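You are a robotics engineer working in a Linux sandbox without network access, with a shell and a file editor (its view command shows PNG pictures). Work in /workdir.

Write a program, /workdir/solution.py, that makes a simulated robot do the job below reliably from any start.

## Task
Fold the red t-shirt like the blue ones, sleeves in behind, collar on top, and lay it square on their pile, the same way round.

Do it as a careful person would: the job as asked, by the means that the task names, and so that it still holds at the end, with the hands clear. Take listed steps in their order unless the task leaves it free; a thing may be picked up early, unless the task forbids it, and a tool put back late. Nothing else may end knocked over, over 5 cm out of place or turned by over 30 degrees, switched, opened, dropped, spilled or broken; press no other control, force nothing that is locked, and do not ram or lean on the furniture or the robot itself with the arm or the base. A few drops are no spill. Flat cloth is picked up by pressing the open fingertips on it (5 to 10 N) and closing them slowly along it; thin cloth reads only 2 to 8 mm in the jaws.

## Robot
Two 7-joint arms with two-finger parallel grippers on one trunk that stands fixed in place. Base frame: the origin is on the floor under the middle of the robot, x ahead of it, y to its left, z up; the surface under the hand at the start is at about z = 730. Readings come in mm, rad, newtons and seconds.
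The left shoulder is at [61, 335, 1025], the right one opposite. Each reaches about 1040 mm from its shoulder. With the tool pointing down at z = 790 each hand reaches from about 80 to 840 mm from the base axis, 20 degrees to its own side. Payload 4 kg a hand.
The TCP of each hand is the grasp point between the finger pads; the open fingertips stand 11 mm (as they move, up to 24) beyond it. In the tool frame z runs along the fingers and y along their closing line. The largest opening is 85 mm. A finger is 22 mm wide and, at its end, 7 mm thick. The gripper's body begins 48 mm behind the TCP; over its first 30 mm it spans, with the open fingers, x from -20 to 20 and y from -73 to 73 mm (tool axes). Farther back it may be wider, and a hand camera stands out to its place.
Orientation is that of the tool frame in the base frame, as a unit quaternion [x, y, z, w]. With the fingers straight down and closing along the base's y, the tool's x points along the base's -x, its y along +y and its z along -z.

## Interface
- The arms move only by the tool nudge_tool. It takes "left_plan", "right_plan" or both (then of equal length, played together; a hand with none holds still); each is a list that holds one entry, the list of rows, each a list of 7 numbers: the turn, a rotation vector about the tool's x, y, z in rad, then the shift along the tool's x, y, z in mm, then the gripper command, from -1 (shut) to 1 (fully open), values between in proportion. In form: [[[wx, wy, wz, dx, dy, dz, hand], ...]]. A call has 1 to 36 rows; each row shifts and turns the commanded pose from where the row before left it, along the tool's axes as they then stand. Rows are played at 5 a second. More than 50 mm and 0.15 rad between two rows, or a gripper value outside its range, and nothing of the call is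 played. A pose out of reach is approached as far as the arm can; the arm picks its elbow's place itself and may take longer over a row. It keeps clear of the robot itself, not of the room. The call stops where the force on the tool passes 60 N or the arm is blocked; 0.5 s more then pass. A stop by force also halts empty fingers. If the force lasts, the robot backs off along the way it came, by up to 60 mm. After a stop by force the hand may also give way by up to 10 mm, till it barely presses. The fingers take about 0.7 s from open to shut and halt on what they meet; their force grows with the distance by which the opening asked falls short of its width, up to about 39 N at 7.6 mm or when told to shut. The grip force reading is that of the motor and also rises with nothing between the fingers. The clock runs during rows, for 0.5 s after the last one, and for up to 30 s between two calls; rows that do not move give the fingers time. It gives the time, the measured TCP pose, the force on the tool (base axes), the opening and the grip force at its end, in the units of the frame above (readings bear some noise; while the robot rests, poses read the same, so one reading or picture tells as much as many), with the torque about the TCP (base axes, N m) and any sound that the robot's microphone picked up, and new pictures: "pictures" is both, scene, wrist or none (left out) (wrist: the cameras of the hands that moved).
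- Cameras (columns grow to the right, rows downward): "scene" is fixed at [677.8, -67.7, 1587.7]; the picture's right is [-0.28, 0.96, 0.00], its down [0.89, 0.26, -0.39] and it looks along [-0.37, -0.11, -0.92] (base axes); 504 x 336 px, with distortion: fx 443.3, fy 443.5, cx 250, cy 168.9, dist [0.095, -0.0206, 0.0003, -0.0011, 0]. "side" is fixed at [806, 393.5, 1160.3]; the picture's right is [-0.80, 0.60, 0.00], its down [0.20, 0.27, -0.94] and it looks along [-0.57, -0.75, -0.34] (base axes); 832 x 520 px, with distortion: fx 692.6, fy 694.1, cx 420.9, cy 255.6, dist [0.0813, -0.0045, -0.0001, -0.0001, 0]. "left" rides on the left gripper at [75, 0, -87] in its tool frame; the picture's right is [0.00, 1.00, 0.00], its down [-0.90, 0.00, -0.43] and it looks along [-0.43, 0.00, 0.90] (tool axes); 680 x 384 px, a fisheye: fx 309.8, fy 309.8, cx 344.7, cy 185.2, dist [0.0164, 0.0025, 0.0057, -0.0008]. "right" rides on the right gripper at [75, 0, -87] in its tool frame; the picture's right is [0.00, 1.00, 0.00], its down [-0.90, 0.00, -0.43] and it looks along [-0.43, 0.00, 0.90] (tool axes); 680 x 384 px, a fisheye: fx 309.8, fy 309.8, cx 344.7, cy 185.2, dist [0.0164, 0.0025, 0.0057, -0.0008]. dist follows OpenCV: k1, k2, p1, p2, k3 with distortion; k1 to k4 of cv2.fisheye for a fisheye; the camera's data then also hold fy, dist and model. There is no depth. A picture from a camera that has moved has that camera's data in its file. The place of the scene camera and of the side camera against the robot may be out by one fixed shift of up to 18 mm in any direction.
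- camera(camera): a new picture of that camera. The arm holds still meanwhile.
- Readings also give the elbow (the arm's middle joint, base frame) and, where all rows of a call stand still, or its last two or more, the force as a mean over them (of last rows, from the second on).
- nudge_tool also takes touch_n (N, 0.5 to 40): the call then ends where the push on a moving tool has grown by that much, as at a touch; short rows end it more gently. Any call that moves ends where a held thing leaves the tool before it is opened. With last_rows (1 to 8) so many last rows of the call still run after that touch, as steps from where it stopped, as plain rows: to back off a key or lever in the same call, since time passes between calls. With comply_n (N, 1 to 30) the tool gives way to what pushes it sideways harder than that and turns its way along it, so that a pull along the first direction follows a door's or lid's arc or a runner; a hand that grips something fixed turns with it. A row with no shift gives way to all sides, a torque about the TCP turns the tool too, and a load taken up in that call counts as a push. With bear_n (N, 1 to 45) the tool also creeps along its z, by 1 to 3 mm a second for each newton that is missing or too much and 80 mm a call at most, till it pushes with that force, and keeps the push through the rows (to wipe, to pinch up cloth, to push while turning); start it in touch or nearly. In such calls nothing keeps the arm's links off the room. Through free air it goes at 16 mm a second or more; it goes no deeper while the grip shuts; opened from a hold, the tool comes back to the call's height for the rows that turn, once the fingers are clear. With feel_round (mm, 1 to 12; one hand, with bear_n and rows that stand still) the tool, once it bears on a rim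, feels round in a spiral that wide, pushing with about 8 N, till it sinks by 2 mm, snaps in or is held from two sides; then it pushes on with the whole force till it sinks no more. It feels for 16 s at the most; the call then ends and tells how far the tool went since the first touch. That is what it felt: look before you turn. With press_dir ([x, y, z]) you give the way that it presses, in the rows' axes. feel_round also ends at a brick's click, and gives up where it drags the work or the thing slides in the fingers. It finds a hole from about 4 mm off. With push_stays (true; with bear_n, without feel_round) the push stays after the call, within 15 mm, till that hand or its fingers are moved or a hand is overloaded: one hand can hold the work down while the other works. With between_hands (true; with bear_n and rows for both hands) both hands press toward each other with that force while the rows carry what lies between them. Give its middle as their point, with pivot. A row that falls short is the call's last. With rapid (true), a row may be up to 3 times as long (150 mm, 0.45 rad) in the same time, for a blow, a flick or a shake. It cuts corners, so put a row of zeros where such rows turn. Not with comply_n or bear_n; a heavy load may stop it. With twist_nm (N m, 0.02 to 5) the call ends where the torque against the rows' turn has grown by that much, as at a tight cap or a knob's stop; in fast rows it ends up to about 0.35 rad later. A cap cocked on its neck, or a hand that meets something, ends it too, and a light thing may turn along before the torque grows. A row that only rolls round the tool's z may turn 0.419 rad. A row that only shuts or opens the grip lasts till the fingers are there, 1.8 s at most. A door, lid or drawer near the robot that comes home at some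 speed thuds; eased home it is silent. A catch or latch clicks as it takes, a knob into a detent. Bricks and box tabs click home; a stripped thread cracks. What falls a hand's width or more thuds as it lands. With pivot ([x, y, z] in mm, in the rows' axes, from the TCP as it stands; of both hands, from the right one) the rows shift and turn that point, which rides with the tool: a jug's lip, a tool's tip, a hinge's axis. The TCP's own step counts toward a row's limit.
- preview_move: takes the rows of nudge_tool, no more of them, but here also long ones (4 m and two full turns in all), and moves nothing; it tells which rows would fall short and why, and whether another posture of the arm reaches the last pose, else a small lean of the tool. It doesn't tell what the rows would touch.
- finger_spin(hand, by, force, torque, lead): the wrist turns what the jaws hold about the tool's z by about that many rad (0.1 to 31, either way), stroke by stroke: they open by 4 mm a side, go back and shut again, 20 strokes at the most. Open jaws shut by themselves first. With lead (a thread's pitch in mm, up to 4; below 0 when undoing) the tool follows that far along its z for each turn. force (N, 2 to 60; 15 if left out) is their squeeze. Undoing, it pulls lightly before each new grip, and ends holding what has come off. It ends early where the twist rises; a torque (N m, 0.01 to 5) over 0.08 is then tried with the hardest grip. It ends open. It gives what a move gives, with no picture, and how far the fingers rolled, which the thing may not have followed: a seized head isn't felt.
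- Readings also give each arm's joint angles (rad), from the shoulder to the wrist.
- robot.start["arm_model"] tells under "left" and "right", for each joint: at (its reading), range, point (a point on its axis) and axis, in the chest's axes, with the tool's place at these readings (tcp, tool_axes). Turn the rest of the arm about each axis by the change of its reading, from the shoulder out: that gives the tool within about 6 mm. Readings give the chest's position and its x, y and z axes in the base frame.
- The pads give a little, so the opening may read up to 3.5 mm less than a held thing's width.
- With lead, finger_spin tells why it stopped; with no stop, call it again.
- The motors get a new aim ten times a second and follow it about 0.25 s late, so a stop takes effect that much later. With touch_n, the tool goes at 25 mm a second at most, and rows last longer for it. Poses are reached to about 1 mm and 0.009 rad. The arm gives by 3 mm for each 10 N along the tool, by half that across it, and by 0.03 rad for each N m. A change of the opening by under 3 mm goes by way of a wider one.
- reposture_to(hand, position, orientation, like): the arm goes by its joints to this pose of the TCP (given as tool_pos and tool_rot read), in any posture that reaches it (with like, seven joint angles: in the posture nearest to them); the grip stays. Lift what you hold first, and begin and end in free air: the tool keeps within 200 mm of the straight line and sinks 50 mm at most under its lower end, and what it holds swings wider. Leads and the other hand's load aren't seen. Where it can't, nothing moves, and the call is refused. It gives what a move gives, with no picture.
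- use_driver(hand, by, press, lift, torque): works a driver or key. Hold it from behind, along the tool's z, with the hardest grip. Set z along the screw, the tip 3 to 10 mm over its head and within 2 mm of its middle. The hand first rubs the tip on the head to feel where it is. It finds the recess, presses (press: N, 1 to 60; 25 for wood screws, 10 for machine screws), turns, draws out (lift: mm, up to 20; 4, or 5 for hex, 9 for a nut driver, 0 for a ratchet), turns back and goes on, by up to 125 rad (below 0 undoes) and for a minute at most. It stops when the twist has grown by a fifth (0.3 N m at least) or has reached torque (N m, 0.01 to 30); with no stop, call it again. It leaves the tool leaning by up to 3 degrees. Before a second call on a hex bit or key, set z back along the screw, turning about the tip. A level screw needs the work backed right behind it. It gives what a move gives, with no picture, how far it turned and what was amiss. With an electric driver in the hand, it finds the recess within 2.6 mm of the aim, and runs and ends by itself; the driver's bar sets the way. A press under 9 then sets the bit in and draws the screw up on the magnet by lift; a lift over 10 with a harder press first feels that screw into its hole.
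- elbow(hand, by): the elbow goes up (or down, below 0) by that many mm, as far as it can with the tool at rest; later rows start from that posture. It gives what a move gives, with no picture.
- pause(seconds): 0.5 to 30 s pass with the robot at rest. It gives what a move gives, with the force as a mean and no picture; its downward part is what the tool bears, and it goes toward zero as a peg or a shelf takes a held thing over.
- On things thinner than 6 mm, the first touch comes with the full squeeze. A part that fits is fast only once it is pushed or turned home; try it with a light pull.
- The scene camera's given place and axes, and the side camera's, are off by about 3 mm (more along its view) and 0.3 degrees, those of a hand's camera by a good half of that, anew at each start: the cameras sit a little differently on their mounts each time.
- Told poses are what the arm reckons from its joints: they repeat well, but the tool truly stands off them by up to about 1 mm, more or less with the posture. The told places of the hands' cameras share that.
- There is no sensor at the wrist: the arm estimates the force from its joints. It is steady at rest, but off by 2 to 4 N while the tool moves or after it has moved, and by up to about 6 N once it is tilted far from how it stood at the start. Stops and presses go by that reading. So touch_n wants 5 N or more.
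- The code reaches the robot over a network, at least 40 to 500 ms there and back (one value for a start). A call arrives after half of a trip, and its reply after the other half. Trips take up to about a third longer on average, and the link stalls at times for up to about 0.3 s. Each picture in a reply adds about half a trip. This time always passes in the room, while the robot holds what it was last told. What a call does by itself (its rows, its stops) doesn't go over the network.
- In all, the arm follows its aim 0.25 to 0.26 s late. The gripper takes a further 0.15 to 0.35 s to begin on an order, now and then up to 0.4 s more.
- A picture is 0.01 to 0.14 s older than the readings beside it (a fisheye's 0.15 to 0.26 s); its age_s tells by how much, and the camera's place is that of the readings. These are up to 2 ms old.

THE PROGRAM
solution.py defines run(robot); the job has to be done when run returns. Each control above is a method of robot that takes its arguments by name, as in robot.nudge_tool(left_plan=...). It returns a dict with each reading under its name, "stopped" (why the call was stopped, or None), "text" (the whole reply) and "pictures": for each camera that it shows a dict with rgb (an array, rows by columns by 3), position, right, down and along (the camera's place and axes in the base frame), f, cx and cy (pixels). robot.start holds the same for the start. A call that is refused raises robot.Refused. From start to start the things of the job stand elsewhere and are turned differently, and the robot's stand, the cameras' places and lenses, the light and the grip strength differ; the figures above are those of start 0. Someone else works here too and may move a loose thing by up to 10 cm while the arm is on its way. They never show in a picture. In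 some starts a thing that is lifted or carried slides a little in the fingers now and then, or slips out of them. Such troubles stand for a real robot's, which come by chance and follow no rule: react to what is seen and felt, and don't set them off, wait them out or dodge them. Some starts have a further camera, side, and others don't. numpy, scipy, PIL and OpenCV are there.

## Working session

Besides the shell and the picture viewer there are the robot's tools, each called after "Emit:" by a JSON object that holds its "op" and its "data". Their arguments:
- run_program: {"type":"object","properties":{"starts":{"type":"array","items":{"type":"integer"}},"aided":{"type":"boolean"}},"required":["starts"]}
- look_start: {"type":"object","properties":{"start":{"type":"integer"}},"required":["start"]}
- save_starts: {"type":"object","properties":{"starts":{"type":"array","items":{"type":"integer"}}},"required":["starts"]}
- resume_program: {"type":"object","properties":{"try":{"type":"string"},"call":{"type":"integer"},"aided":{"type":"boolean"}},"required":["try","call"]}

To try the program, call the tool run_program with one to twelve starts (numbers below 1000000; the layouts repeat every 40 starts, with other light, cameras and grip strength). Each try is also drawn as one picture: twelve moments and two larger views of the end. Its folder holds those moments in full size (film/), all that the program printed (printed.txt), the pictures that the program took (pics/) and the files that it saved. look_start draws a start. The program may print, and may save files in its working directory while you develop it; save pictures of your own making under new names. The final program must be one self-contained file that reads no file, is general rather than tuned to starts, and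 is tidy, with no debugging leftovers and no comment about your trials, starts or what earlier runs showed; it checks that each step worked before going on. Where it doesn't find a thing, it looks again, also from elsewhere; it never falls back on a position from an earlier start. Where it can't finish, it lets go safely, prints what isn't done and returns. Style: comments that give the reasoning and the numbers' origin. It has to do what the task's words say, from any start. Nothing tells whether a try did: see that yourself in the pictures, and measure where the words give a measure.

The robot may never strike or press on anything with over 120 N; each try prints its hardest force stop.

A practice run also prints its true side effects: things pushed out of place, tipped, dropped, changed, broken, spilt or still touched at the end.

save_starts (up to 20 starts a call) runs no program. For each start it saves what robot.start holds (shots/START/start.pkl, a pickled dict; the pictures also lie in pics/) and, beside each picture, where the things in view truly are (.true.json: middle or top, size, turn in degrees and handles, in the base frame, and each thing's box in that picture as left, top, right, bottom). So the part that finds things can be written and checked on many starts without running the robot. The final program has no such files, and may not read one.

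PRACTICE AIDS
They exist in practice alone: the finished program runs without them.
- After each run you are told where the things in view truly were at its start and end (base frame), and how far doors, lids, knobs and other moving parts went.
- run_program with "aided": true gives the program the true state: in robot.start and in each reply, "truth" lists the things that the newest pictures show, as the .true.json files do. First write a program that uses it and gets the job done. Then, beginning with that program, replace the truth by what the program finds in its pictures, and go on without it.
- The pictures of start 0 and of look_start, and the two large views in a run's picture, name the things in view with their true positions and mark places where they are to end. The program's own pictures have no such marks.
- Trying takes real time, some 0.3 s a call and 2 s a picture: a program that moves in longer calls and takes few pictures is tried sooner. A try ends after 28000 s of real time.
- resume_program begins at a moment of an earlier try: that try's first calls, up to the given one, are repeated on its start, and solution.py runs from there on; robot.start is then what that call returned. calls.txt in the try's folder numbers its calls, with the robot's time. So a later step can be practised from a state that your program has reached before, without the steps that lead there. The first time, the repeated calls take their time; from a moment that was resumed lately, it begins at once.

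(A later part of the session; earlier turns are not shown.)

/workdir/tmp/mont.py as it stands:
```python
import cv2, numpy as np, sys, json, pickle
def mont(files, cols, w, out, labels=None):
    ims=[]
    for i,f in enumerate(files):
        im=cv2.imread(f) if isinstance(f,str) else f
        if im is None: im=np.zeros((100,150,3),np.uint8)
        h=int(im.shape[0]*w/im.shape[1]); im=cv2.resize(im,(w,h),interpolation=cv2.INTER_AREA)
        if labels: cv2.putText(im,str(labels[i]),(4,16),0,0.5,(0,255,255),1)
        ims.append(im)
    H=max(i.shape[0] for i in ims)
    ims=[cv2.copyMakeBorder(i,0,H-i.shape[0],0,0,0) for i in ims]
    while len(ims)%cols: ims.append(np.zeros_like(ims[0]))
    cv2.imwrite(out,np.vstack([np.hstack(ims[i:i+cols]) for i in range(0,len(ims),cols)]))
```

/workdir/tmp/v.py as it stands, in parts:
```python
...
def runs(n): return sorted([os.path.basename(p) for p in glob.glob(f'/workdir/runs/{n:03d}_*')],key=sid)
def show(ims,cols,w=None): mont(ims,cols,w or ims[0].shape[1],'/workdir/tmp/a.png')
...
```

```bash
cd /workdir; for d in runs/013_*; do echo == $d; grep -v '^  #\|truth\|^pile\|^bench' $d/log.txt | cut -c1-250; done
```

```text
== runs/013_start0
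SEE box (550.6-112.7j) -108.4 272.6 219.5 fills 70.4 print (-62.4-32.3j) 9.4
MATCH score 38 way 174.7 side -1 corner 0.0 shoulder (-71.2+200.2j) front 0.0 {'hem': 0, 'side': 0, 'armpit': 0, 'cuff': 94, 'sleeve': 65, 'shoulder': 35, 'neck': 0}
OPEN (511-217.8j) 0
diagonal: score 84 way 132.5 side 1 corner off 168.0 shoulder (-71.2+200.2j)
SEE box (600-87.8j) 91.7 666.0 540.5 fills 71.3 print (92.6+89.9j) 99.3
MATCH score 144 way 85.5 side -1 corner 25.0 shoulder (-71.2+200.2j) front 99.3 {'hem': 70, 'side': 68, 'armpit': 100, 'cuff': 94, 'sleeve': 100, 'shoulder': 100, 'neck': 90}
JFOLD
J pinch (658.6+182.5j) (613-399.6j) u -635.0 off pile -70.8
strip at (280-300j) 30.0 cost 85.8
SEE box (518.3+13.4j) 30.2 683.8 317.6 fills 79.4 print (111.6+0.1j) 100.0
MATCH score 109 way -150.8 side -1 corner 67.9 shoulder (-71.2+200.2j) front 0.0 {'hem': 66, 'side': 94, 'armpit': 0, 'cuff': 0, 'sleeve': 34, 'shoulder': 100, 'neck': 90}
OPEN (727.9+264.5j) 1
diagonal: score 71 way 26.4 side -1 corner off 93.1 shoulder None
SEE box (715.1-81j) 107.6 610.4 418.6 fills 57.5 print (293+657.3j) 0.0
MATCH score 73 way 29.2 side 1 corner 92.9 shoulder None front 0.0 {'hem': 100, 'side': 30, 'armpit': 0, 'cuff': 0, 'sleeve': 0, 'shoulder': 0, 'neck': 0}
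OPEN (455.7+121.3j) 1
diagonal: score 120 way 133.1 side 1 corner off 137.1 shoulder (-71.2+200.2j)
== runs/013_start10
SEE box (460.4-222.2j) -123.7 266.8 218.0 fills 72.3 print (-112.9-68.5j) 8.0
MATCH score 39 way 169.0 side -1 corner 0.0 shoulder (-71.2+200.2j) front 0.0 {'hem': 0, 'side': 0, 'armpit': 0, 'cuff': 100, 'sleeve': 65, 'shoulder': 35, 'neck': 0}
OPEN (411.8-307.5j) 0
diagonal: score 85 way 132.8 side 1 corner off 170.6 shoulder (-71.2+200.2j)
SEE box (551.7-121.8j) 90.2 627.6 541.7 fills 72.2 print (67.7+80.1j) 100.0
MATCH score 107 way 81.8 side -1 corner 0.0 shoulder (-71.2+200.2j) front 97.2 {'hem': 0, 'side': 48, 'armpit': 100, 'cuff': 100, 'sleeve': 100, 'shoulder': 88, 'neck': 70}
OPEN (304.4+87.6j) 0
diagonal: score 63 way -59.4 side -1 corner off 479.4 shoulder None
SEE box (685.9-132j) 95.6 565.0 382.0 fills 61.1 print (198.8+669.6j) 0.0
MATCH score 80 way 31.9 side 1 corner 100.0 shoulder None front 0.0 {'hem': 100, 'side': 56, 'armpit': 0, 'cuff': 0, 'sleeve': 0, 'shoulder': 0, 'neck': 0}
OPEN (502.2+1.4j) 1
diagonal: score 104 way 136.3 side 1 corner off 135.7 shoulder (-71.2+200.2j)
SEE box (569.1-117.6j) 90.9 679.4 551.4 fills 68.8 print (137+76.5j) 75.9
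MATCH score 129 way 91.2 side -1 corner 32.1 shoulder (-71.2+200.2j) front 67.6 {'hem': 26, 'side': 52, 'armpit': 83, 'cuff': 94, 'sleeve': 100, 'shoulder': 100, 'neck': 100}
JFOLD
J pinch (606.8+172.6j) (618.7-399.7j) u -615.0 off pile 27.5
     > stops so far: 1, the hardest at 60 N
     > stopped in row 21 (right hand): the force on the tool passed its limit at 60 N (the readings are from after the stop); the commanded pose is now the measured one
SETBACK a move was stopped: stopped in row 21 (right hand): the force on the tool passed its limit at 60 N (the readings are from after the stop); the commanded pose is now the measured one
     > stops so far: 1, the hardest at 60 N
     > stops so far: 1, the hardest at 60 N
== runs/013_start14
SEE box (545.6-372.4j) -94.4 269.2 220.3 fills 72.0 print (-43.9-64.2j) 2.2
MATCH score 42 way -24.9 side 1 corner 82.1 shoulder None front 0.0 {'hem': 70, 'side': 42, 'armpit': 0, 'cuff': 0, 'sleeve': 0, 'shoulder': 0, 'neck': 0}
OPEN (531.6-482.8j) 0
     > stopped in row 11 (right hand): the held thing left the tool; the commanded pose is now the measured one
SETBACK a move was stopped: stopped in row 11 (right hand): the held thing left the tool; the commanded pose is now the measured one
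SEE box (541.1-392.8j) -114.6 270.8 207.3 fills 76.1 print (-43.9-78.1j) 2.9
MATCH score 42 way -115.2 side -1 corner 82.1 shoulder None front 0.0 {'hem': 70, 'side': 42, 'armpit': 0, 'cuff': 0, 'sleeve': 0, 'shoulder': 0, 'neck': 0}
OPEN (467.9-480.5j) 0
diagonal: score 103 way 10.9 side -1 corner off 312.7 shoulder None
SEE box (631.7-316.8j) 92.4 573.8 508.7 fills 70.8 print (4.1-196.9j) 30.8
MATCH score 109 way 10.4 side 1 corner 85.7 shoulder None front 30.8 {'hem': 93, 'side': 96, 'armpit': 83, 'cuff': 33, 'sleeve': 0, 'shoulder': 0, 'neck': 0}
OPEN (395.2-184.3j) 1
diagonal: score 78 way 45.2 side -1 corner off 116.9 shoulder None
SEE box (700.1-333.7j) 85.7 660.1 417.1 fills 54.3 print (280.3+723.1j) 0.0
MATCH score 90 way 52.1 side 1 corner 100.0 shoulder None front 0.0 {'hem': 100, 'side': 90, 'armpit': 0, 'cuff': 0, 'sleeve': 0, 'shoulder': 0, 'neck': 0}
OPEN (512.6-426.8j) 1
diagonal: score 68 way -37.0 side -1 corner off 827.9 shoulder (-71.2+200.2j)
== runs/013_start17
SEE box (469.6-203.1j) -138.2 272.4 219.4 fills 70.8 print (-9.5+11j) 17.2
MATCH score 36 way -157.9 side -1 corner 64.3 shoulder None front 0.0 {'hem': 60, 'side': 36, 'armpit': 0, 'cuff': 0, 'sleeve': 0, 'shoulder': 0, 'neck': 0}
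OPEN (379.8-273.5j) 0
diagonal: score 89 way 94.6 side -1 corner off 249.7 shoulder None
SEE box (677.4-115.9j) 113.3 638.1 486.9 fills 71.7 print (374.4+576.2j) 0.0
MATCH score 103 way 97.3 side 1 corner 7.1 shoulder (-71.2+200.2j) front 0.0 {'hem': 0, 'side': 70, 'armpit': 83, 'cuff': 94, 'sleeve': 95, 'shoulder': 94, 'neck': 80}
OPEN (377.2+25.3j) 0
     > stops so far: 1, the hardest at 60 N
     > stopped in row 17 (left hand): the force on the tool passed its limit at 60 N (the readings are from after the stop); the commanded pose is now the measured one
SETBACK a move was stopped: stopped in row 17 (left hand): the force on the tool passed its limit at 60 N (the readings are from after the stop); the commanded pose is now the measured one
     > stops so far: 2, the hardest at 60 N
     > stopped in row 11 (right hand): the force on the tool passed its limit at 60 N (the readings are from after the stop); the commanded pose is now the measured one
let_go: a move was stopped: stopped in row 11 (right hand): the force on the tool passed its limit at 60 N (the readings are from after the stop); the commanded pose is now the measured one
     > stops so far: 2, the hardest at 60 N
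     > stops so far: 2, the hardest at 60 N
     > stops so far: 2, the hardest at 60 N
SEE box (526-191.2j) 85.8 677.4 256.9 fills 73.2 print (152.5+538.5j) 0.0
MATCH score 68 way -4.4 side -1 corner 100.0 shoulder None front 0.0 {'hem': 100, 'side': 36, 'armpit': 0, 'cuff': 0, 'sleeve': 0, 'shoulder': 0, 'neck': 0}
OPEN (400.2-425.9j) 0
     > stops so far: 3, the hardest at 60 N
     > stopped in row 14 (right hand): the force on the tool passed its limit at 60 N (the readings are from after the stop); the commanded pose is now the measured one
SETBACK a move was stopped: stopped in row 14 (right hand): the force on the tool passed its limit at 60 N (the readings are from after the stop); the commanded pose is now the measured one
     > stops so far: 3, the hardest at 60 N
     > stops so far: 3, the hardest at 60 N
     > stops so far: 3, the hardest at 60 N
     > stops so far: 3, the hardest at 60 N
SEE box (526-193j) 85.1 685.6 259.5 fills 72.3 print (147.5+540.5j) 0.0
MATCH score 63 way 87.1 side -1 corner 32.1 shoulder None front 0.0 {'hem': 53, 'side': 90, 'armpit': 0, 'cuff': 0, 'sleeve': 0, 'shoulder': 0, 'neck': 0}
OPEN (563.5-515.1j) 0
     > stops so far: 3, the hardest at 60 N
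     > stops so far: 3, the hardest at 60 N
     > stops so far: 3, the hardest at 60 N
     > stops so far: 3, the hardest at 60 N
     > stops so far: 3, the hardest at 60 N
     > stops so far: 3, the hardest at 60 N
     > stops so far: 3, the hardest at 60 N
     > stops so far: 3, the hardest at 60 N
     > stops so far: 3, the hardest at 60 N
     > stops so far: 3, the hardest at 60 N
diagonal: score 91 way -141.1 side 1 corner off 608.7 shoulder None
     > stops so far: 3, the hardest at 60 N
     > stops so far: 3, the hardest at 60 N
== runs/013_start19
SEE box (479-451j) -135.0 268.7 220.6 fills 74.6 print (-100.9-77.4j) 5.5
MATCH score 50 way 158.4 side -1 corner 0.0 shoulder (-71.2+200.2j) front 0.0 {'hem': 0, 'side': 0, 'armpit': 50, 'cuff': 100, 'sleeve': 95, 'shoulder': 41, 'neck': 0}
OPEN (410.8-526.4j) 0
diagonal: score 88 way 131.2 side 1 corner off 109.7 shoulder (-71.2+200.2j)
SEE box (613.8-340.5j) 90.2 689.2 546.1 fills 68.7 print (106.1+82.2j) 98.0
MATCH score 144 way 90.1 side -1 corner 78.6 shoulder (-71.2+200.2j) front 98.0 {'hem': 90, 'side': 92, 'armpit': 83, 'cuff': 94, 'sleeve': 100, 'shoulder': 100, 'neck': 90}
JFOLD
J pinch (666.2-40.1j) (667.6-622.2j) u -630.0 off pile 25.2
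strip at (300-350j) 55.0 cost 132.5
     > stops so far: 1, the hardest at 61 N
     > stopped in row 30 (right hand): the force on the tool passed its limit at 61 N (the readings are from after the stop); the commanded pose is now the measured one
SETBACK a move was stopped: stopped in row 30 (right hand): the force on the tool passed its limit at 61 N (the readings are from after the stop); the commanded pose is now the measured one
     > stops so far: 1, the hardest at 61 N
     > stops so far: 1, the hardest at 61 N
     > stops so far: 1, the hardest at 61 N
     > stops so far: 1, the hardest at 61 N
SEE box (520.7-322.3j) 53.0 701.5 231.3 fills 83.9 print (105.7-22.3j) 41.3
MATCH score 84 way -121.2 side 1 corner 67.9 shoulder (-66+188.1j) front 0.0 {'hem': 33, 'side': 92, 'armpit': 0, 'cuff': 0, 'sleeve': 4, 'shoulder': 100, 'neck': 100}
OPEN (746.9-117.2j) 1
     > stops so far: 1, the hardest at 61 N
     > stops so far: 1, the hardest at 61 N
     > stops so far: 1, the hardest at 61 N
     > stops so far: 1, the hardest at 61 N
     > stops so far: 1, the hardest at 61 N
     > stops so far: 1, the hardest at 61 N
     > stops so far: 1, the hardest at 61 N
     > stops so far: 1, the hardest at 61 N
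     > stops so far: 1, the hardest at 61 N
     > stops so far: 1, the hardest at 61 N
diagonal: score 83 way -61.4 side -1 corner off 523.7 shoulder None
     > stops so far: 1, the hardest at 61 N
     > stops so far: 1, the hardest at 61 N
     > stops so far: 1, the hardest at 61 N
     > stops so far: 1, the hardest at 61 N
SEE box (681.4-419.1j) -84.1 662.4 388.8 fills 56.1 print (109.2+22.3j) 27.2
MATCH score 102 way 30.4 side 1 corner 85.7 shoulder None front 0.0 {'hem': 93, 'side': 88, 'armpit': 0, 'cuff': 0, 'sleeve': 0, 'shoulder': 0, 'neck': 0}
OPEN (480-260j) 1
     > stops so far: 1, the hardest at 61 N
     > stops so far: 1, the hardest at 61 N
     > stops so far: 1, the hardest at 61 N
     > stops so far: 1, the hardest at 61 N
     > stops so far: 1, the hardest at 61 N
     > stops so far: 1, the hardest at 61 N
     > stops so far: 1, the hardest at 61 N
     > stops so far: 1, the hardest at 61 N
     > stops so far: 1, the hardest at 61 N
     > stops so far: 1, the hardest at 61 N
diagonal: score 109 way 132.9 side 1 corner off 112.0 shoulder (-71.2+200.2j)
     > stops so far: 1, the hardest at 61 N
     > stops so far: 1, the hardest at 61 N
     > stops so far: 1, the hardest at 61 N
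     > stops so far: 1, the hardest at 61 N
     > stops so far: 1, the hardest at 61 N
== runs/013_start20
SEE box (433.4-285.3j) -103.2 271.8 221.7 fills 71.1 print (-56.7+8.2j) 8.9
MATCH score 38 way 178.1 side -1 corner 0.0 shoulder (-71.2+200.2j) front 0.0 {'hem': 0, 'side': 0, 'armpit': 0, 'cuff': 94, 'sleeve': 65, 'shoulder': 35, 'neck': 0}
OPEN (401-394.2j) 0
diagonal: score 93 way 130.9 side 1 corner off 95.3 shoulder (-71.2+200.2j)
SEE box (567.6-195.3j) 88.6 676.1 547.9 fills 71.7 print (107.6+85.4j) 100.0
MATCH score 175 way 89.6 side -1 corner 100.0 shoulder (-71.2+200.2j) front 100.0 {'hem': 100, 'side': 100, 'armpit': 100, 'cuff': 94, 'sleeve': 100, 'shoulder': 100, 'neck': 90}
JFOLD
J pinch (626.3+90.4j) (621.8-497.5j) u -635.0 off pile 35.5
strip at (290-310j) 35.0 cost 77.2
     > stopped in row 4 (left hand): the held thing left the tool; the commanded pose is now the measured one
SETBACK a move was stopped: stopped in row 4 (left hand): the held thing left the tool; the commanded pose is now the measured one
let_go: the left hand did not get to its place
SEE box (497.2-215.6j) 68.8 713.4 508.4 fills 71.4 print (113.4+50.7j) 100.0
MATCH score 138 way 90.0 side -1 corner 3.6 shoulder (-71.2+200.2j) front 100.0 {'hem': 56, 'side': 34, 'armpit': 100, 'cuff': 100, 'sleeve': 100, 'shoulder': 100, 'neck': 100}
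OPEN (412.2+93.9j) 0
diagonal: score 65 way 176.9 side 1 corner off 548.1 shoulder (-71.2+200.2j)
SEE box (712.8-201.9j) 91.1 622.9 307.8 fills 59.7 print (215.5+708.8j) 0.0
MATCH score 82 way 173.6 side -1 corner 96.4 shoulder None front 0.0 {'hem': 100, 'side': 44, 'armpit': 0, 'cuff': 0, 'sleeve': 0, 'shoulder': 0, 'neck': 0}
OPEN (837.5+79.8j) 1
diagonal: score 119 way 117.0 side 1 corner off 148.1 shoulder (-71.2+200.2j)
== runs/013_start26
SEE box (568.2-77.4j) -116.6 269.2 219.1 fills 71.3 print (-57.6-38.5j) 15.4
MATCH score 39 way -131.4 side -1 corner 75.0 shoulder None front 0.0 {'hem': 66, 'side': 38, 'armpit': 0, 'cuff': 0, 'sleeve': 0, 'shoulder': 0, 'neck': 0}
OPEN (519.3-172.5j) 0
diagonal: score 92 way 148.1 side 1 corner off 198.3 shoulder (-71.2+200.2j)
SEE box (590.2-26.9j) 93.1 625.9 532.9 fills 69.9 print (88.7+93j) 100.0
MATCH score 116 way 83.2 side -1 corner 0.0 shoulder (-71.2+200.2j) front 100.0 {'hem': 3, 'side': 62, 'armpit': 100, 'cuff': 100, 'sleeve': 100, 'shoulder': 100, 'neck': 90}
JFOLD
J pinch (645.1+229.8j) (575.1-353.5j) u -635.0 off pile -84.7
SETBACK the right hand holds no cloth
SEE box (528.7-59.1j) 92.0 575.3 397.3 fills 80.4 print (113.9+26.1j) 70.9
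MATCH score 83 way 5.3 side -1 corner 67.9 shoulder None front 0.0 {'hem': 70, 'side': 64, 'armpit': 0, 'cuff': 0, 'sleeve': 0, 'shoulder': 0, 'neck': 0}
OPEN (384.3-321.2j) 1
diagonal: score 82 way 139.1 side 1 corner off 127.8 shoulder (-71.2+200.2j)
SEE box (606.9-5.1j) 90.9 645.6 543.4 fills 68.0 print (93.9+88.2j) 99.9
MATCH score 114 way 85.9 side -1 corner 7.1 shoulder (-71.2+200.2j) front 99.9 {'hem': 40, 'side': 34, 'armpit': 100, 'cuff': 100, 'sleeve': 100, 'shoulder': 76, 'neck': 80}
OPEN (364.5-292j) 0
diagonal: score 71 way 125.9 side 1 corner off 132.2 shoulder (-71.2+200.2j)
== runs/013_start34
SEE box (626.4+118.6j) -100.2 271.7 220.8 fills 71.2 print (-69.7-19j) 18.2
MATCH score 42 way 171.5 side -1 corner 0.0 shoulder (-71.2+200.2j) front 0.0 {'hem': 0, 'side': 0, 'armpit': 83, 'cuff': 100, 'sleeve': 60, 'shoulder': 29, 'neck': 0}
OPEN (600.6+9.2j) 0
diagonal: score 81 way 132.0 side 1 corner off 160.6 shoulder (-71.2+200.2j)
SEE box (707.2+145.6j) 91.4 681.9 546.2 fills 73.1 print (117.8+76j) 100.0
MATCH score 164 way 95.1 side -1 corner 64.3 shoulder (-71.2+200.2j) front 100.0 {'hem': 73, 'side': 96, 'armpit': 100, 'cuff': 44, 'sleeve': 86, 'shoulder': 100, 'neck': 100}
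JFOLD
J pinch (745.1+439.9j) (795.1-120.3j) u -610.0 off pile 25.9
strip at (290-360j) 35.0 cost 77.3
SETBACK the left hand holds no cloth
SEE box (505.2+65.2j) -169.8 399.8 325.8 fills 74.1 print (-7.1+40.9j) 10.2
MATCH score 50 way -94.2 side 1 corner 0.0 shoulder (-71.2+200.2j) front 0.0 {'hem': 0, 'side': 0, 'armpit': 0, 'cuff': 66, 'sleeve': 73, 'shoulder': 76, 'neck': 80}
OPEN (416.6-82.9j) 0
diagonal: score 77 way 124.3 side 1 corner off 197.5 shoulder (-71.2+200.2j)
SEE box (554.3+165.9j) 35.3 603.3 427.3 fills 58.6 print (103.4+33.5j) 18.2
MATCH score 72 way 49.9 side -1 corner 39.3 shoulder (-91.4+234.1j) front 10.3 {'hem': 0, 'side': 94, 'armpit': 0, 'cuff': 33, 'sleeve': 82, 'shoulder': 0, 'neck': 0}
OPEN (431.9-142j) 0
diagonal: score 63 way 152.4 side 1 corner off 201.7 shoulder None
== runs/013_start4
SEE box (546.7+101.2j) -109.4 271.8 219.3 fills 70.3 print (-96-25.2j) 19.9
MATCH score 39 way 173.3 side -1 corner 0.0 shoulder (-71.2+200.2j) front 0.0 {'hem': 0, 'side': 0, 'armpit': 0, 'cuff': 100, 'sleeve': 65, 'shoulder': 35, 'neck': 0}
OPEN (503.6-2.8j) 0
diagonal: score 66 way 154.5 side 1 corner off 169.2 shoulder None
SEE box (715.9+136.1j) 95.8 548.0 348.5 fills 53.7 print (27-41.4j) 41.1
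MATCH score 51 way 49.9 side 1 corner 100.0 shoulder None front 0.0 {'hem': 80, 'side': 54, 'armpit': 0, 'cuff': 0, 'sleeve': 0, 'shoulder': 0, 'neck': 0}
OPEN (698+304.9j) 0
diagonal: score 91 way 22.7 side -1 corner off 136.4 shoulder None
SEE box (653+123.9j) -90.0 670.0 386.0 fills 59.9 print (123.9-653j) 0.0
MATCH score 91 way 24.2 side 1 corner 64.3 shoulder None front 0.0 {'hem': 86, 'side': 72, 'armpit': 0, 'cuff': 0, 'sleeve': 0, 'shoulder': 0, 'neck': 0}
OPEN (464+316.3j) 1
diagonal: score 130 way 136.7 side 1 corner off 54.3 shoulder (-71.2+200.2j)
SEE box (613+138.9j) -90.0 640.0 538.0 fills 71.5 print (138.9-613j) 0.0
MATCH score 112 way 94.3 side -1 corner 17.9 shoulder (-71.2+200.2j) front 0.0 {'hem': 0, 'side': 78, 'armpit': 66, 'cuff': 66, 'sleeve': 82, 'shoulder': 100, 'neck': 100}
OPEN (369.6+337.6j) 0
SETBACK the left hand holds no cloth
== runs/013_start6
SEE box (421.8-353j) -116.6 269.2 225.4 fills 71.4 print (-42+20.6j) 8.3
MATCH score 39 way 165.8 side -1 corner 0.0 shoulder (-71.2+200.2j) front 0.0 {'hem': 0, 'side': 0, 'armpit': 0, 'cuff': 94, 'sleeve': 69, 'shoulder': 35, 'neck': 0}
OPEN (364.7-449.6j) 0
SETBACK the right hand holds no cloth
SEE box (423.1-357.8j) -121.0 272.0 226.0 fills 72.2 print (-43.2+14j) 9.0
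MATCH score 38 way 165.4 side -1 corner 0.0 shoulder (-71.2+200.2j) front 0.0 {'hem': 0, 'side': 0, 'armpit': 0, 'cuff': 94, 'sleeve': 65, 'shoulder': 35, 'neck': 0}
OPEN (462.6-460.5j) 0
SETBACK the right hand holds no cloth
SEE box (419.2-373.6j) -135.7 275.9 226.0 fills 71.8 print (-62.9-13.7j) 6.2
MATCH score 39 way 165.3 side -1 corner 0.0 shoulder (-71.2+200.2j) front 0.0 {'hem': 0, 'side': 0, 'armpit': 50, 'cuff': 77, 'sleeve': 65, 'shoulder': 41, 'neck': 0}
OPEN (366.9-455.4j) 0
diagonal: score 69 way -27.3 side -1 corner off 748.0 shoulder (-71.2+200.2j)
SEE box (663.3-322.1j) 88.1 656.6 411.5 fills 56.8 print (300.1+673.6j) 0.0
MATCH score 82 way -44.6 side -1 corner 100.0 shoulder None front 0.0 {'hem': 100, 'side': 88, 'armpit': 0, 'cuff': 0, 'sleeve': 0, 'shoulder': 0, 'neck': 0}
OPEN (476.9-371.7j) 1
     > stopped in row 7 (right hand): the held thing left the tool; the commanded pose is now the measured one
SETBACK a move was stopped: stopped in row 7 (right hand): the held thing left the tool; the commanded pose is now the measured one
== runs/013_start7
SEE box (452.4+31.1j) -136.2 272.6 225.0 fills 70.9 print (-81.7-7.3j) 15.1
MATCH score 38 way 38.6 side -1 corner 0.0 shoulder (-71.2+200.2j) front 0.0 {'hem': 0, 'side': 14, 'armpit': 100, 'cuff': 22, 'sleeve': 69, 'shoulder': 29, 'neck': 0}
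OPEN (363.1-42.3j) 0
diagonal: score 75 way -12.4 side -1 corner off 362.3 shoulder None
SEE box (655.9+92.2j) 93.7 612.9 454.5 fills 64.9 print (87.6-44.5j) 96.7
MATCH score 117 way 142.1 side 1 corner 0.0 shoulder (-71.2+200.2j) front 96.7 {'hem': 0, 'side': 70, 'armpit': 83, 'cuff': 94, 'sleeve': 91, 'shoulder': 100, 'neck': 90}
JFOLD
J pinch (479.6+176.5j) (940.3-181.9j) u -635.0 off pile 240.9
SETBACK the right hand cannot get down to the cloth
SEE box (656.1+92.1j) 93.7 612.6 454.3 fills 64.9 print (87.8-44.4j) 96.9
MATCH score 119 way 142.3 side 1 corner 7.1 shoulder (-71.2+200.2j) front 96.9 {'hem': 0, 'side': 76, 'armpit': 83, 'cuff': 88, 'sleeve': 91, 'shoulder': 100, 'neck': 90}
JFOLD
J pinch (481.9+184.8j) (946.2-174.5j) u -635.0 off pile 249.1
SETBACK the right hand cannot get down to the cloth
SEE box (656.3+91.6j) 93.7 611.8 453.8 fills 65.0 print (88.1-43j) 97.1
MATCH score 120 way 142.3 side 1 corner 7.1 shoulder (-71.2+200.2j) front 97.1 {'hem': 0, 'side': 76, 'armpit': 83, 'cuff': 94, 'sleeve': 91, 'shoulder': 100, 'neck': 90}
JFOLD
J pinch (479.2+175.8j) (941.2-181.1j) u -635.0 off pile 242.0
SETBACK the right hand cannot get down to the cloth
== runs/013_start8
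SEE box (496.5+33.7j) -138.8 267.9 221.8 fills 72.3 print (-99.7-17.6j) 17.6
MATCH score 40 way 132.2 side -1 corner 0.0 shoulder (-71.2+200.2j) front 0.0 {'hem': 0, 'side': 0, 'armpit': 83, 'cuff': 94, 'sleeve': 52, 'shoulder': 35, 'neck': 0}
OPEN (407.8-33.7j) 0
SETBACK the right hand did not get to its place
SEE box (649.7+186.9j) -83.8 232.3 217.4 fills 79.5 print (-84.5+16j) 9.2
MATCH score 35 way 9.8 side -1 corner 67.9 shoulder None front 0.0 {'hem': 70, 'side': 28, 'armpit': 0, 'cuff': 0, 'sleeve': 0, 'shoulder': 0, 'neck': 0}
OPEN (607.2+274.4j) 0
diagonal: score 68 way 156.9 side 1 corner off 162.4 shoulder None
SEE box (663.2+103.2j) -88.9 492.7 410.4 fills 74.2 print (82.4+192j) 29.7
MATCH score 70 way 117.1 side -1 corner 0.0 shoulder (-71.2+200.2j) front 0.0 {'hem': 0, 'side': 28, 'armpit': 0, 'cuff': 100, 'sleeve': 47, 'shoulder': 100, 'neck': 100}
OPEN (652.9-119.9j) 0
diagonal: score 105 way 3.0 side -1 corner off 373.9 shoulder None
SEE box (629.7+81.8j) -87.0 571.0 520.4 fills 77.9 print (48.4-633.1j) 0.0
MATCH score 148 way 94.0 side 1 corner 92.9 shoulder None front 0.0 {'hem': 96, 'side': 98, 'armpit': 0, 'cuff': 0, 'sleeve': 0, 'shoulder': 0, 'neck': 0}
OPEN (410-117.7j) 2
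SETBACK the right hand holds no cloth
```

```bash
cd /workdir; cat >> tmp/v.py <<'E'
def T(d,name,k=0,w=440,crop=None):
    f=sorted(glob.glob(f'/workdir/runs/{d}/top_[0-9][0-9]{name}_*.png'))
    if len(f)<=k: return np.zeros((int(w*760/1160),w,3),np.uint8)
    im=cv2.imread(f[k])
    im=cv2.resize(im,(w,int(w*760/1160)),interpolation=cv2.INTER_AREA if w<580 else cv2.INTER_CUBIC)
    cv2.putText(im,d[4:]+' '+os.path.basename(f[k]).split('_')[1],(4,im.shape[0]-5),0,0.45,(255,255,0),1); return im
def seq(d,w=440):
    n=len(glob.glob(f'/workdir/runs/{d}/top_*.png')); return [T(d,'*',k,w) for k in range(n) if 'wide' not in sorted(glob.glob(f'/workdir/runs/{d}/top_*.png'))[k]]
E
cat > tmp/a.py <<'E'
exec(open('tmp/v.py').read())
ims=[]
for d in runs(13): ims+=[T(d,'tail',w=400),T(d,'diag',w=400)]
show(ims,4)
E
python3 tmp/a.py; grep -A22 OPEN runs/013_start0/log.txt | head -24 | cut -c1-170
```

```text
OPEN (511-217.8j) 0
  #9 nudge t=35.8 real=79 L(505,500,370) r21 l0 o85.3 F1 sw2 R(512,-217,15) r14 l0 o35.1 F3 sw15
  #10 nudge t=39.9 real=207 L(505,500,370) r21 l0 o85.3 F2 sw2 R(513,-216,9) r15 l0 o6.9 F9 sw16
  #11 nudge t=45.3 real=381 L(505,500,370) r21 l0 o85.3 F2 sw2 R(568,164,807) r44 l75 o4.3 F5 sw21
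  #12 nudge t=49.7 real=495 L(524,74,257) r-29 l13 o85.3 F0 sw35 R(569,-439,400) r-12 l8 o4.1 F2 sw2
     truth [[553, -460, 1111], [528, -413, 771], [616, -54, 731], [586, -181, 770], [580, -139, 731]] 0.2 1139.0
  #13 nudge t=52.3 real=557 L(659,-39,15) r-32 l0 o34.9 F2 sw23 R(569,-438,400) r-12 l8 o4.1 F2 sw2
  #14 nudge t=56.1 real=645 L(661,-42,6) r-32 l0 o4.3 F8 sw23 R(568,-438,400) r-12 l8 o4.1 F2 sw2
  #15 nudge t=60.9 real=829 L(330,242,603) r-19 l26 o4.1 F1 sw20 R(332,-355,610) r-5 l28 o4.1 F3 sw10
  #16 nudge t=67.0 real=930 L(810,181,35) r-11 l28 o4.1 F2 sw10 R(739,-358,169) r-2 l0 o4.1 F2 sw6
  #17 nudge t=69.0 real=955 L(810,182,165) r-11 l28 o32.1 F2 sw10 R(739,-358,170) r-2 l0 o4.1 F2 sw6
  #18 nudge t=71.9 real=995 L(463,-24,327) r-42 l13 o85.3 F1 sw27 R(739,-357,170) r-2 l0 o4.1 F2 sw6
     truth [[726, -382, 884], [534, -174, 732], [771, 201, 765], [448, -161, 731], [612, 174, 732]] 0.5 908.0
diagonal: score 84 way 132.5 side 1 corner off 168.0 shoulder (-71.2+200.2j)
  #19 nudge t=74.6 real=1033 L(501,-12,15) r-38 l0 o34.9 F1 sw31 R(739,-357,169) r-2 l0 o4.3 F1 sw7
  #20 nudge t=77.8 real=1094 L(503,-13,4) r-39 l0 o2.4 F10 sw30 R(739,-357,170) r-2 l0 o4.3 F1 sw7
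  #21 nudge t=82.6 real=1163 L(847,197,623) r-10 l60 o2.4 F7 sw7 R(847,-352,631) r-1 l60 o4.3 F6 sw6
  #22 nudge t=88.8 real=1250 L(355,121,31) r-35 l0 o2.0 F1 sw29 R(355,-363,56) r-6 l0 o4.1 F3 sw7
  #23 nudge t=91.1 real=1275 L(356,120,161) r-35 l0 o32.1 F2 sw25 R(355,-364,187) r-6 l1 o32.1 F2 sw3
  #24 nudge t=93.3 real=1279 L(375,144,397) r-32 l13 o85.3 F1 sw5 R(368,-331,396) r1 l13 o85.3 F2 sw8
     truth [[345, -396, 771], [741, -357, 736], [850, 80, 744], [372, 80, 731], [504, 231, 736]] 0.7 802.0
  #25 nudge t=96.0 real=1284 L(690,141,394) r-17 l16 o85.3 F1 sw8 R(708,-331,397) r1 l14 o85.3 F4 sw9
     truth [[345, -396, 771], [741, -357, 736], [850, 80, 744], [372, 80, 731], [504, 231, 736]] 0.7 802.0
--
```

View /workdir/tmp/a.png

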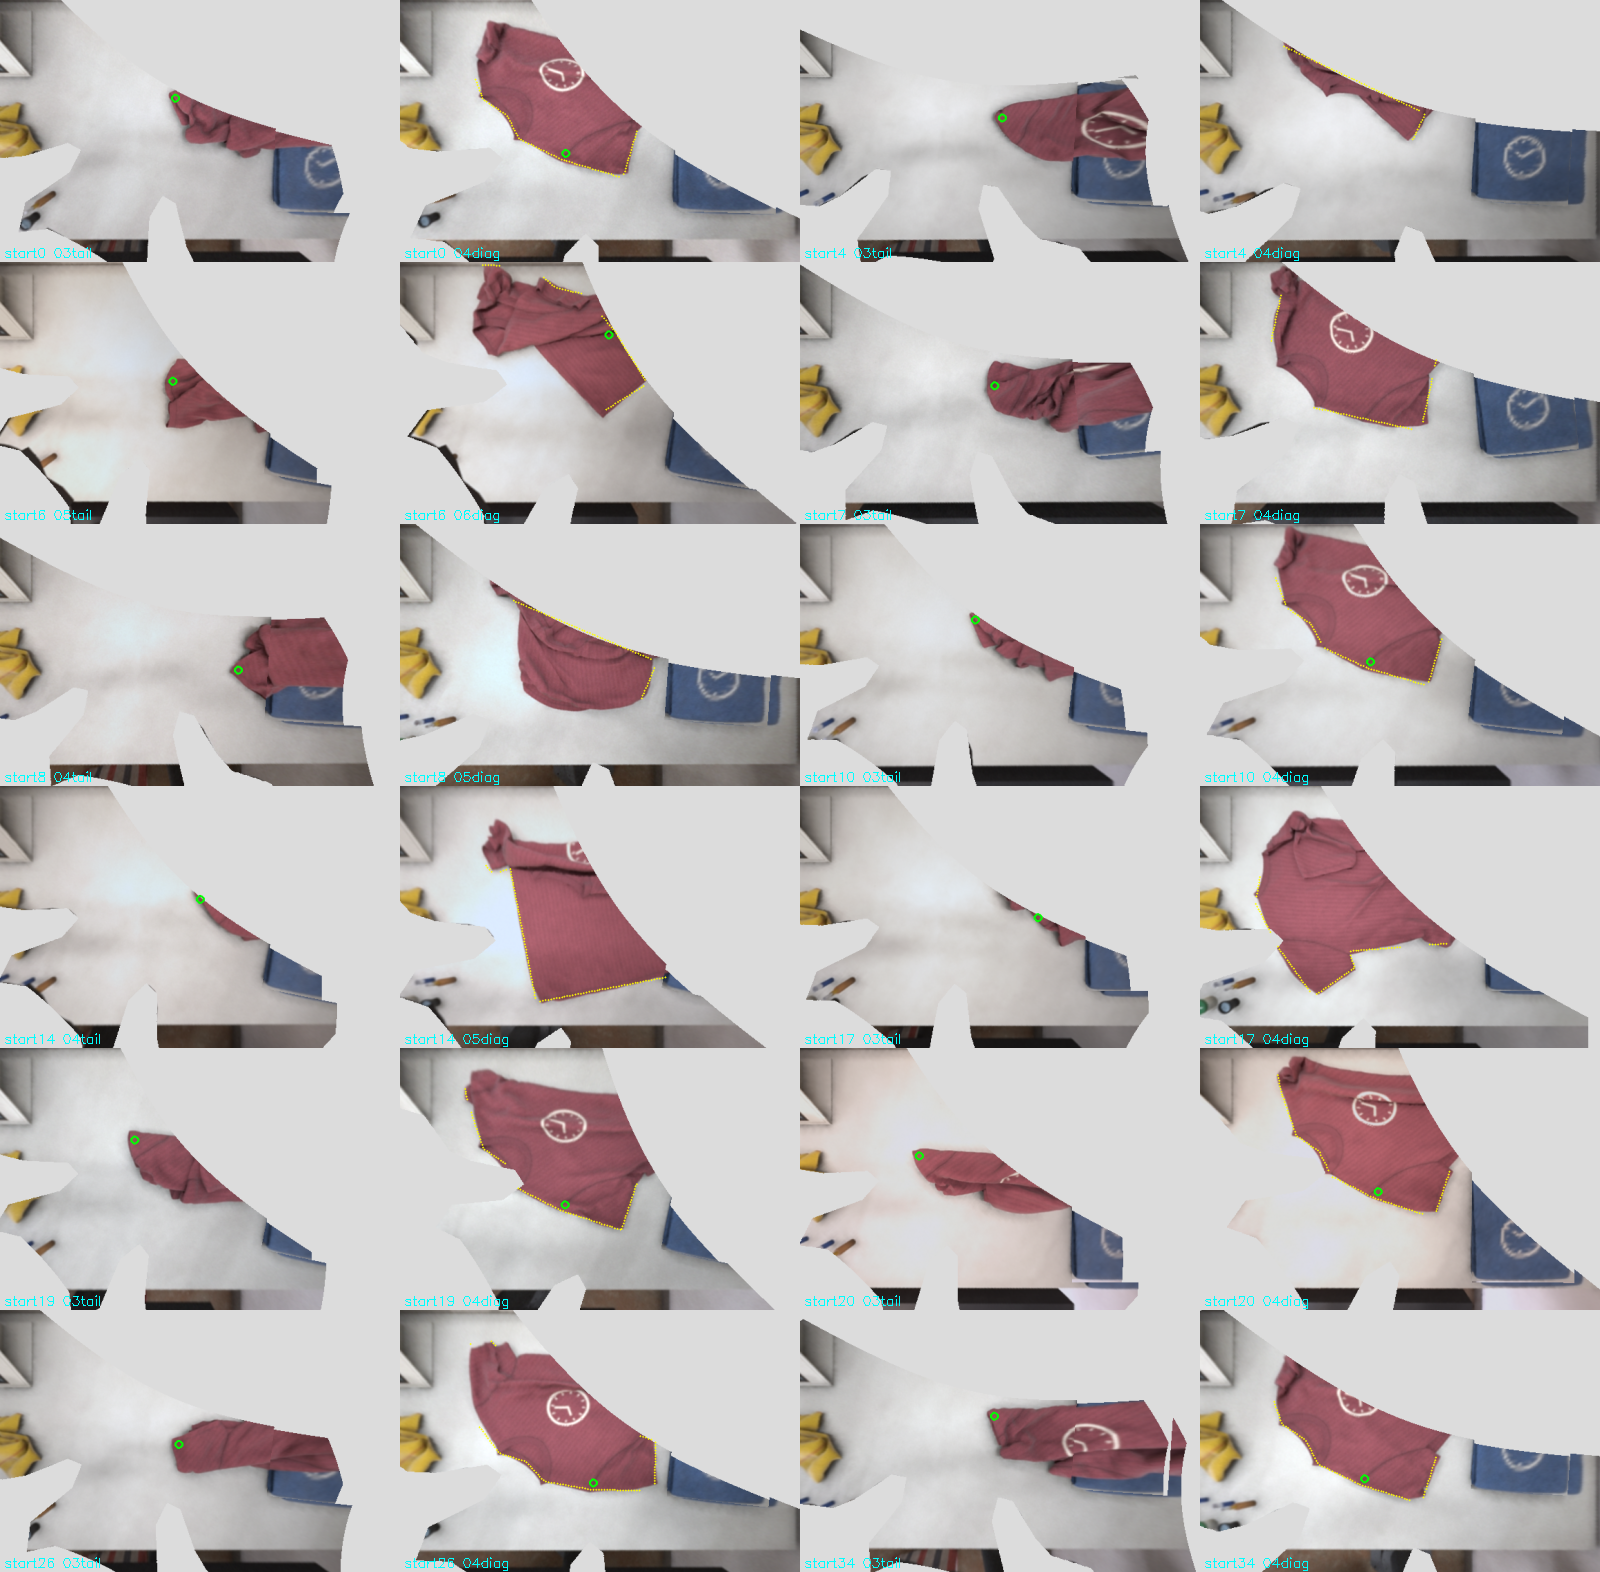

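```bash
cd /workdir; cat > tmp/a.py <<'E'
exec(open('tmp/v.py').read())
L=[(0,1),(0,2),(10,1),(10,3),(19,1),(19,2),(20,1),(20,2),(26,1),(26,3),(34,1),(4,3)]
show([T(f'013_start{s}','see',k,w=520) for s,k in L],3)
E
python3 tmp/a.py; for s in 10 19 20 26 34; do echo == $s; grep -A7 'J pinch' runs/013_start$s/log.txt | grep -v 'truth\|stops so' | cut -c1-150; done
```

```text
== 10
J pinch (606.8+172.6j) (618.7-399.7j) u -615.0 off pile 27.5
  #57 nudge t=211.8 real=2295 L(606,174,18) r91 l0 o35.1 F1 sw62 R(627,-400,39) r91 l1 o37.7 F8 sw66
     > stopped in row 21 (right hand): the force on the tool passed its limit at 60 N (the readings are from after the stop); the commanded pose is no
SETBACK a move was stopped: stopped in row 21 (right hand): the force on the tool passed its limit at 60 N (the readings are from after the stop); the
  #58 nudge t=214.1 real=2312 L(607,174,199) r91 l1 o85.3 F1 sw56 R(627,-400,199) r91 l1 o85.3 F2 sw60
  #59 nudge t=216.3 real=2315 L(607,175,329) r91 l1 o32.1 F1 sw43 R(627,-400,329) r91 l1 o32.1 F0 sw46
== 19
J pinch (666.2-40.1j) (667.6-622.2j) u -630.0 off pile 25.2
  #26 nudge t=106.9 real=1141 L(666,-41,15) r90 l0 o35.6 F1 sw15 R(668,-623,15) r90 l0 o35.6 F1 sw30
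  #27 nudge t=110.7 real=1203 L(667,-43,4) r90 l0 o2.9 F8 sw16 R(669,-623,6) r90 l1 o3.3 F9 sw31
strip at (300-350j) 55.0 cost 132.5
  #28 nudge t=116.1 real=1277 L(765,-142,528) r55 l58 o2.4 F2 sw9 R(426,-631,531) r55 l16 o2.9 F2 sw13
  #29 nudge t=122.9 real=1375 L(816,-181,20) r55 l37 o2.4 F1 sw8 R(478,-663,46) r55 l0 o2.9 F5 sw24
     > stopped in row 30 (right hand): the force on the tool passed its limit at 61 N (the readings are from after the stop); the commanded pose is no
== 20
J pinch (626.3+90.4j) (621.8-497.5j) u -635.0 off pile 35.5
  #26 nudge t=110.3 real=1163 L(627,89,15) r90 l0 o35.1 F1 sw34 R(622,-498,15) r90 l0 o34.8 F1 sw35
  #27 nudge t=114.0 real=1212 L(628,88,5) r90 l1 o4.8 F7 sw33 R(624,-499,4) r90 l0 o4.0 F8 sw37
strip at (290-310j) 35.0 cost 77.2
  #28 nudge t=115.9 real=1241 L(619,96,57) r90 l2 o0.0 F8 sw34 R(615,-498,66) r90 l1 o3.2 F11 sw38
     > stopped in row 4 (left hand): the held thing left the tool; the commanded pose is now the measured one
SETBACK a move was stopped: stopped in row 4 (left hand): the held thing left the tool; the commanded pose is now the measured one
  #29 nudge t=117.8 real=1263 L(622,95,223) r89 l0 o84.7 F2 sw29 R(622,-499,80) r90 l0 o3.2 F1 sw37
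== 26
J pinch (645.1+229.8j) (575.1-353.5j) u -635.0 off pile -84.7
  #26 nudge t=112.7 real=1290 L(645,229,15) r83 l0 o35.7 F2 sw46 R(574,-353,44) r83 l0 o35.3 F2 sw81
  #27 nudge t=116.8 real=1332 L(648,228,3) r83 l0 o3.1 F7 sw46 R(575,-353,38) r83 l0 o0.0 F7 sw80
SETBACK the right hand holds no cloth
  #28 nudge t=118.7 real=1355 L(648,228,3) r83 l0 o3.1 F7 sw46 R(575,-352,197) r83 l0 o85.0 F2 sw73
  #29 nudge t=123.2 real=1409 L(572,65,86) r-28 l0 o2.8 F1 sw31 R(381,-386,400) r-9 l0 o85.0 F0 sw4
  #30 nudge t=125.6 real=1434 L(571,66,216) r-28 l0 o31.8 F2 sw27 R(381,-386,400) r-9 l0 o85.0 F1 sw4
  #31 nudge t=128.3 real=1446 L(368,207,397) r-22 l13 o85.0 F2 sw11 R(366,-270,397) r12 l13 o85.0 F2 sw36
== 34
J pinch (745.1+439.9j) (795.1-120.3j) u -610.0 off pile 25.9
  #27 nudge t=108.2 real=1280 L(744,440,15) r95 l0 o35.7 F2 sw29 R(795,-121,14) r95 l10 o34.7 F1 sw16
  #28 nudge t=112.2 real=1328 L(745,441,4) r95 l0 o2.4 F8 sw29 R(798,-120,5) r95 l11 o2.0 F6 sw16
strip at (290-360j) 35.0 cost 77.3
  #29 nudge t=117.7 real=1389 L(906,259,528) r35 l56 o0.0 F3 sw9 R(439,-66,531) r35 l15 o2.0 F2 sw7
  #30 nudge t=124.4 real=1463 L(949,198,9) r35 l34 o0.0 F1 sw8 R(478,-127,9) r35 l0 o2.0 F2 sw30
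SETBACK the left hand holds no cloth
  #31 nudge t=126.3 real=1488 L(949,200,198) r34 l38 o84.7 F2 sw8 R(478,-127,9) r35 l0 o2.0 F1 sw30
```

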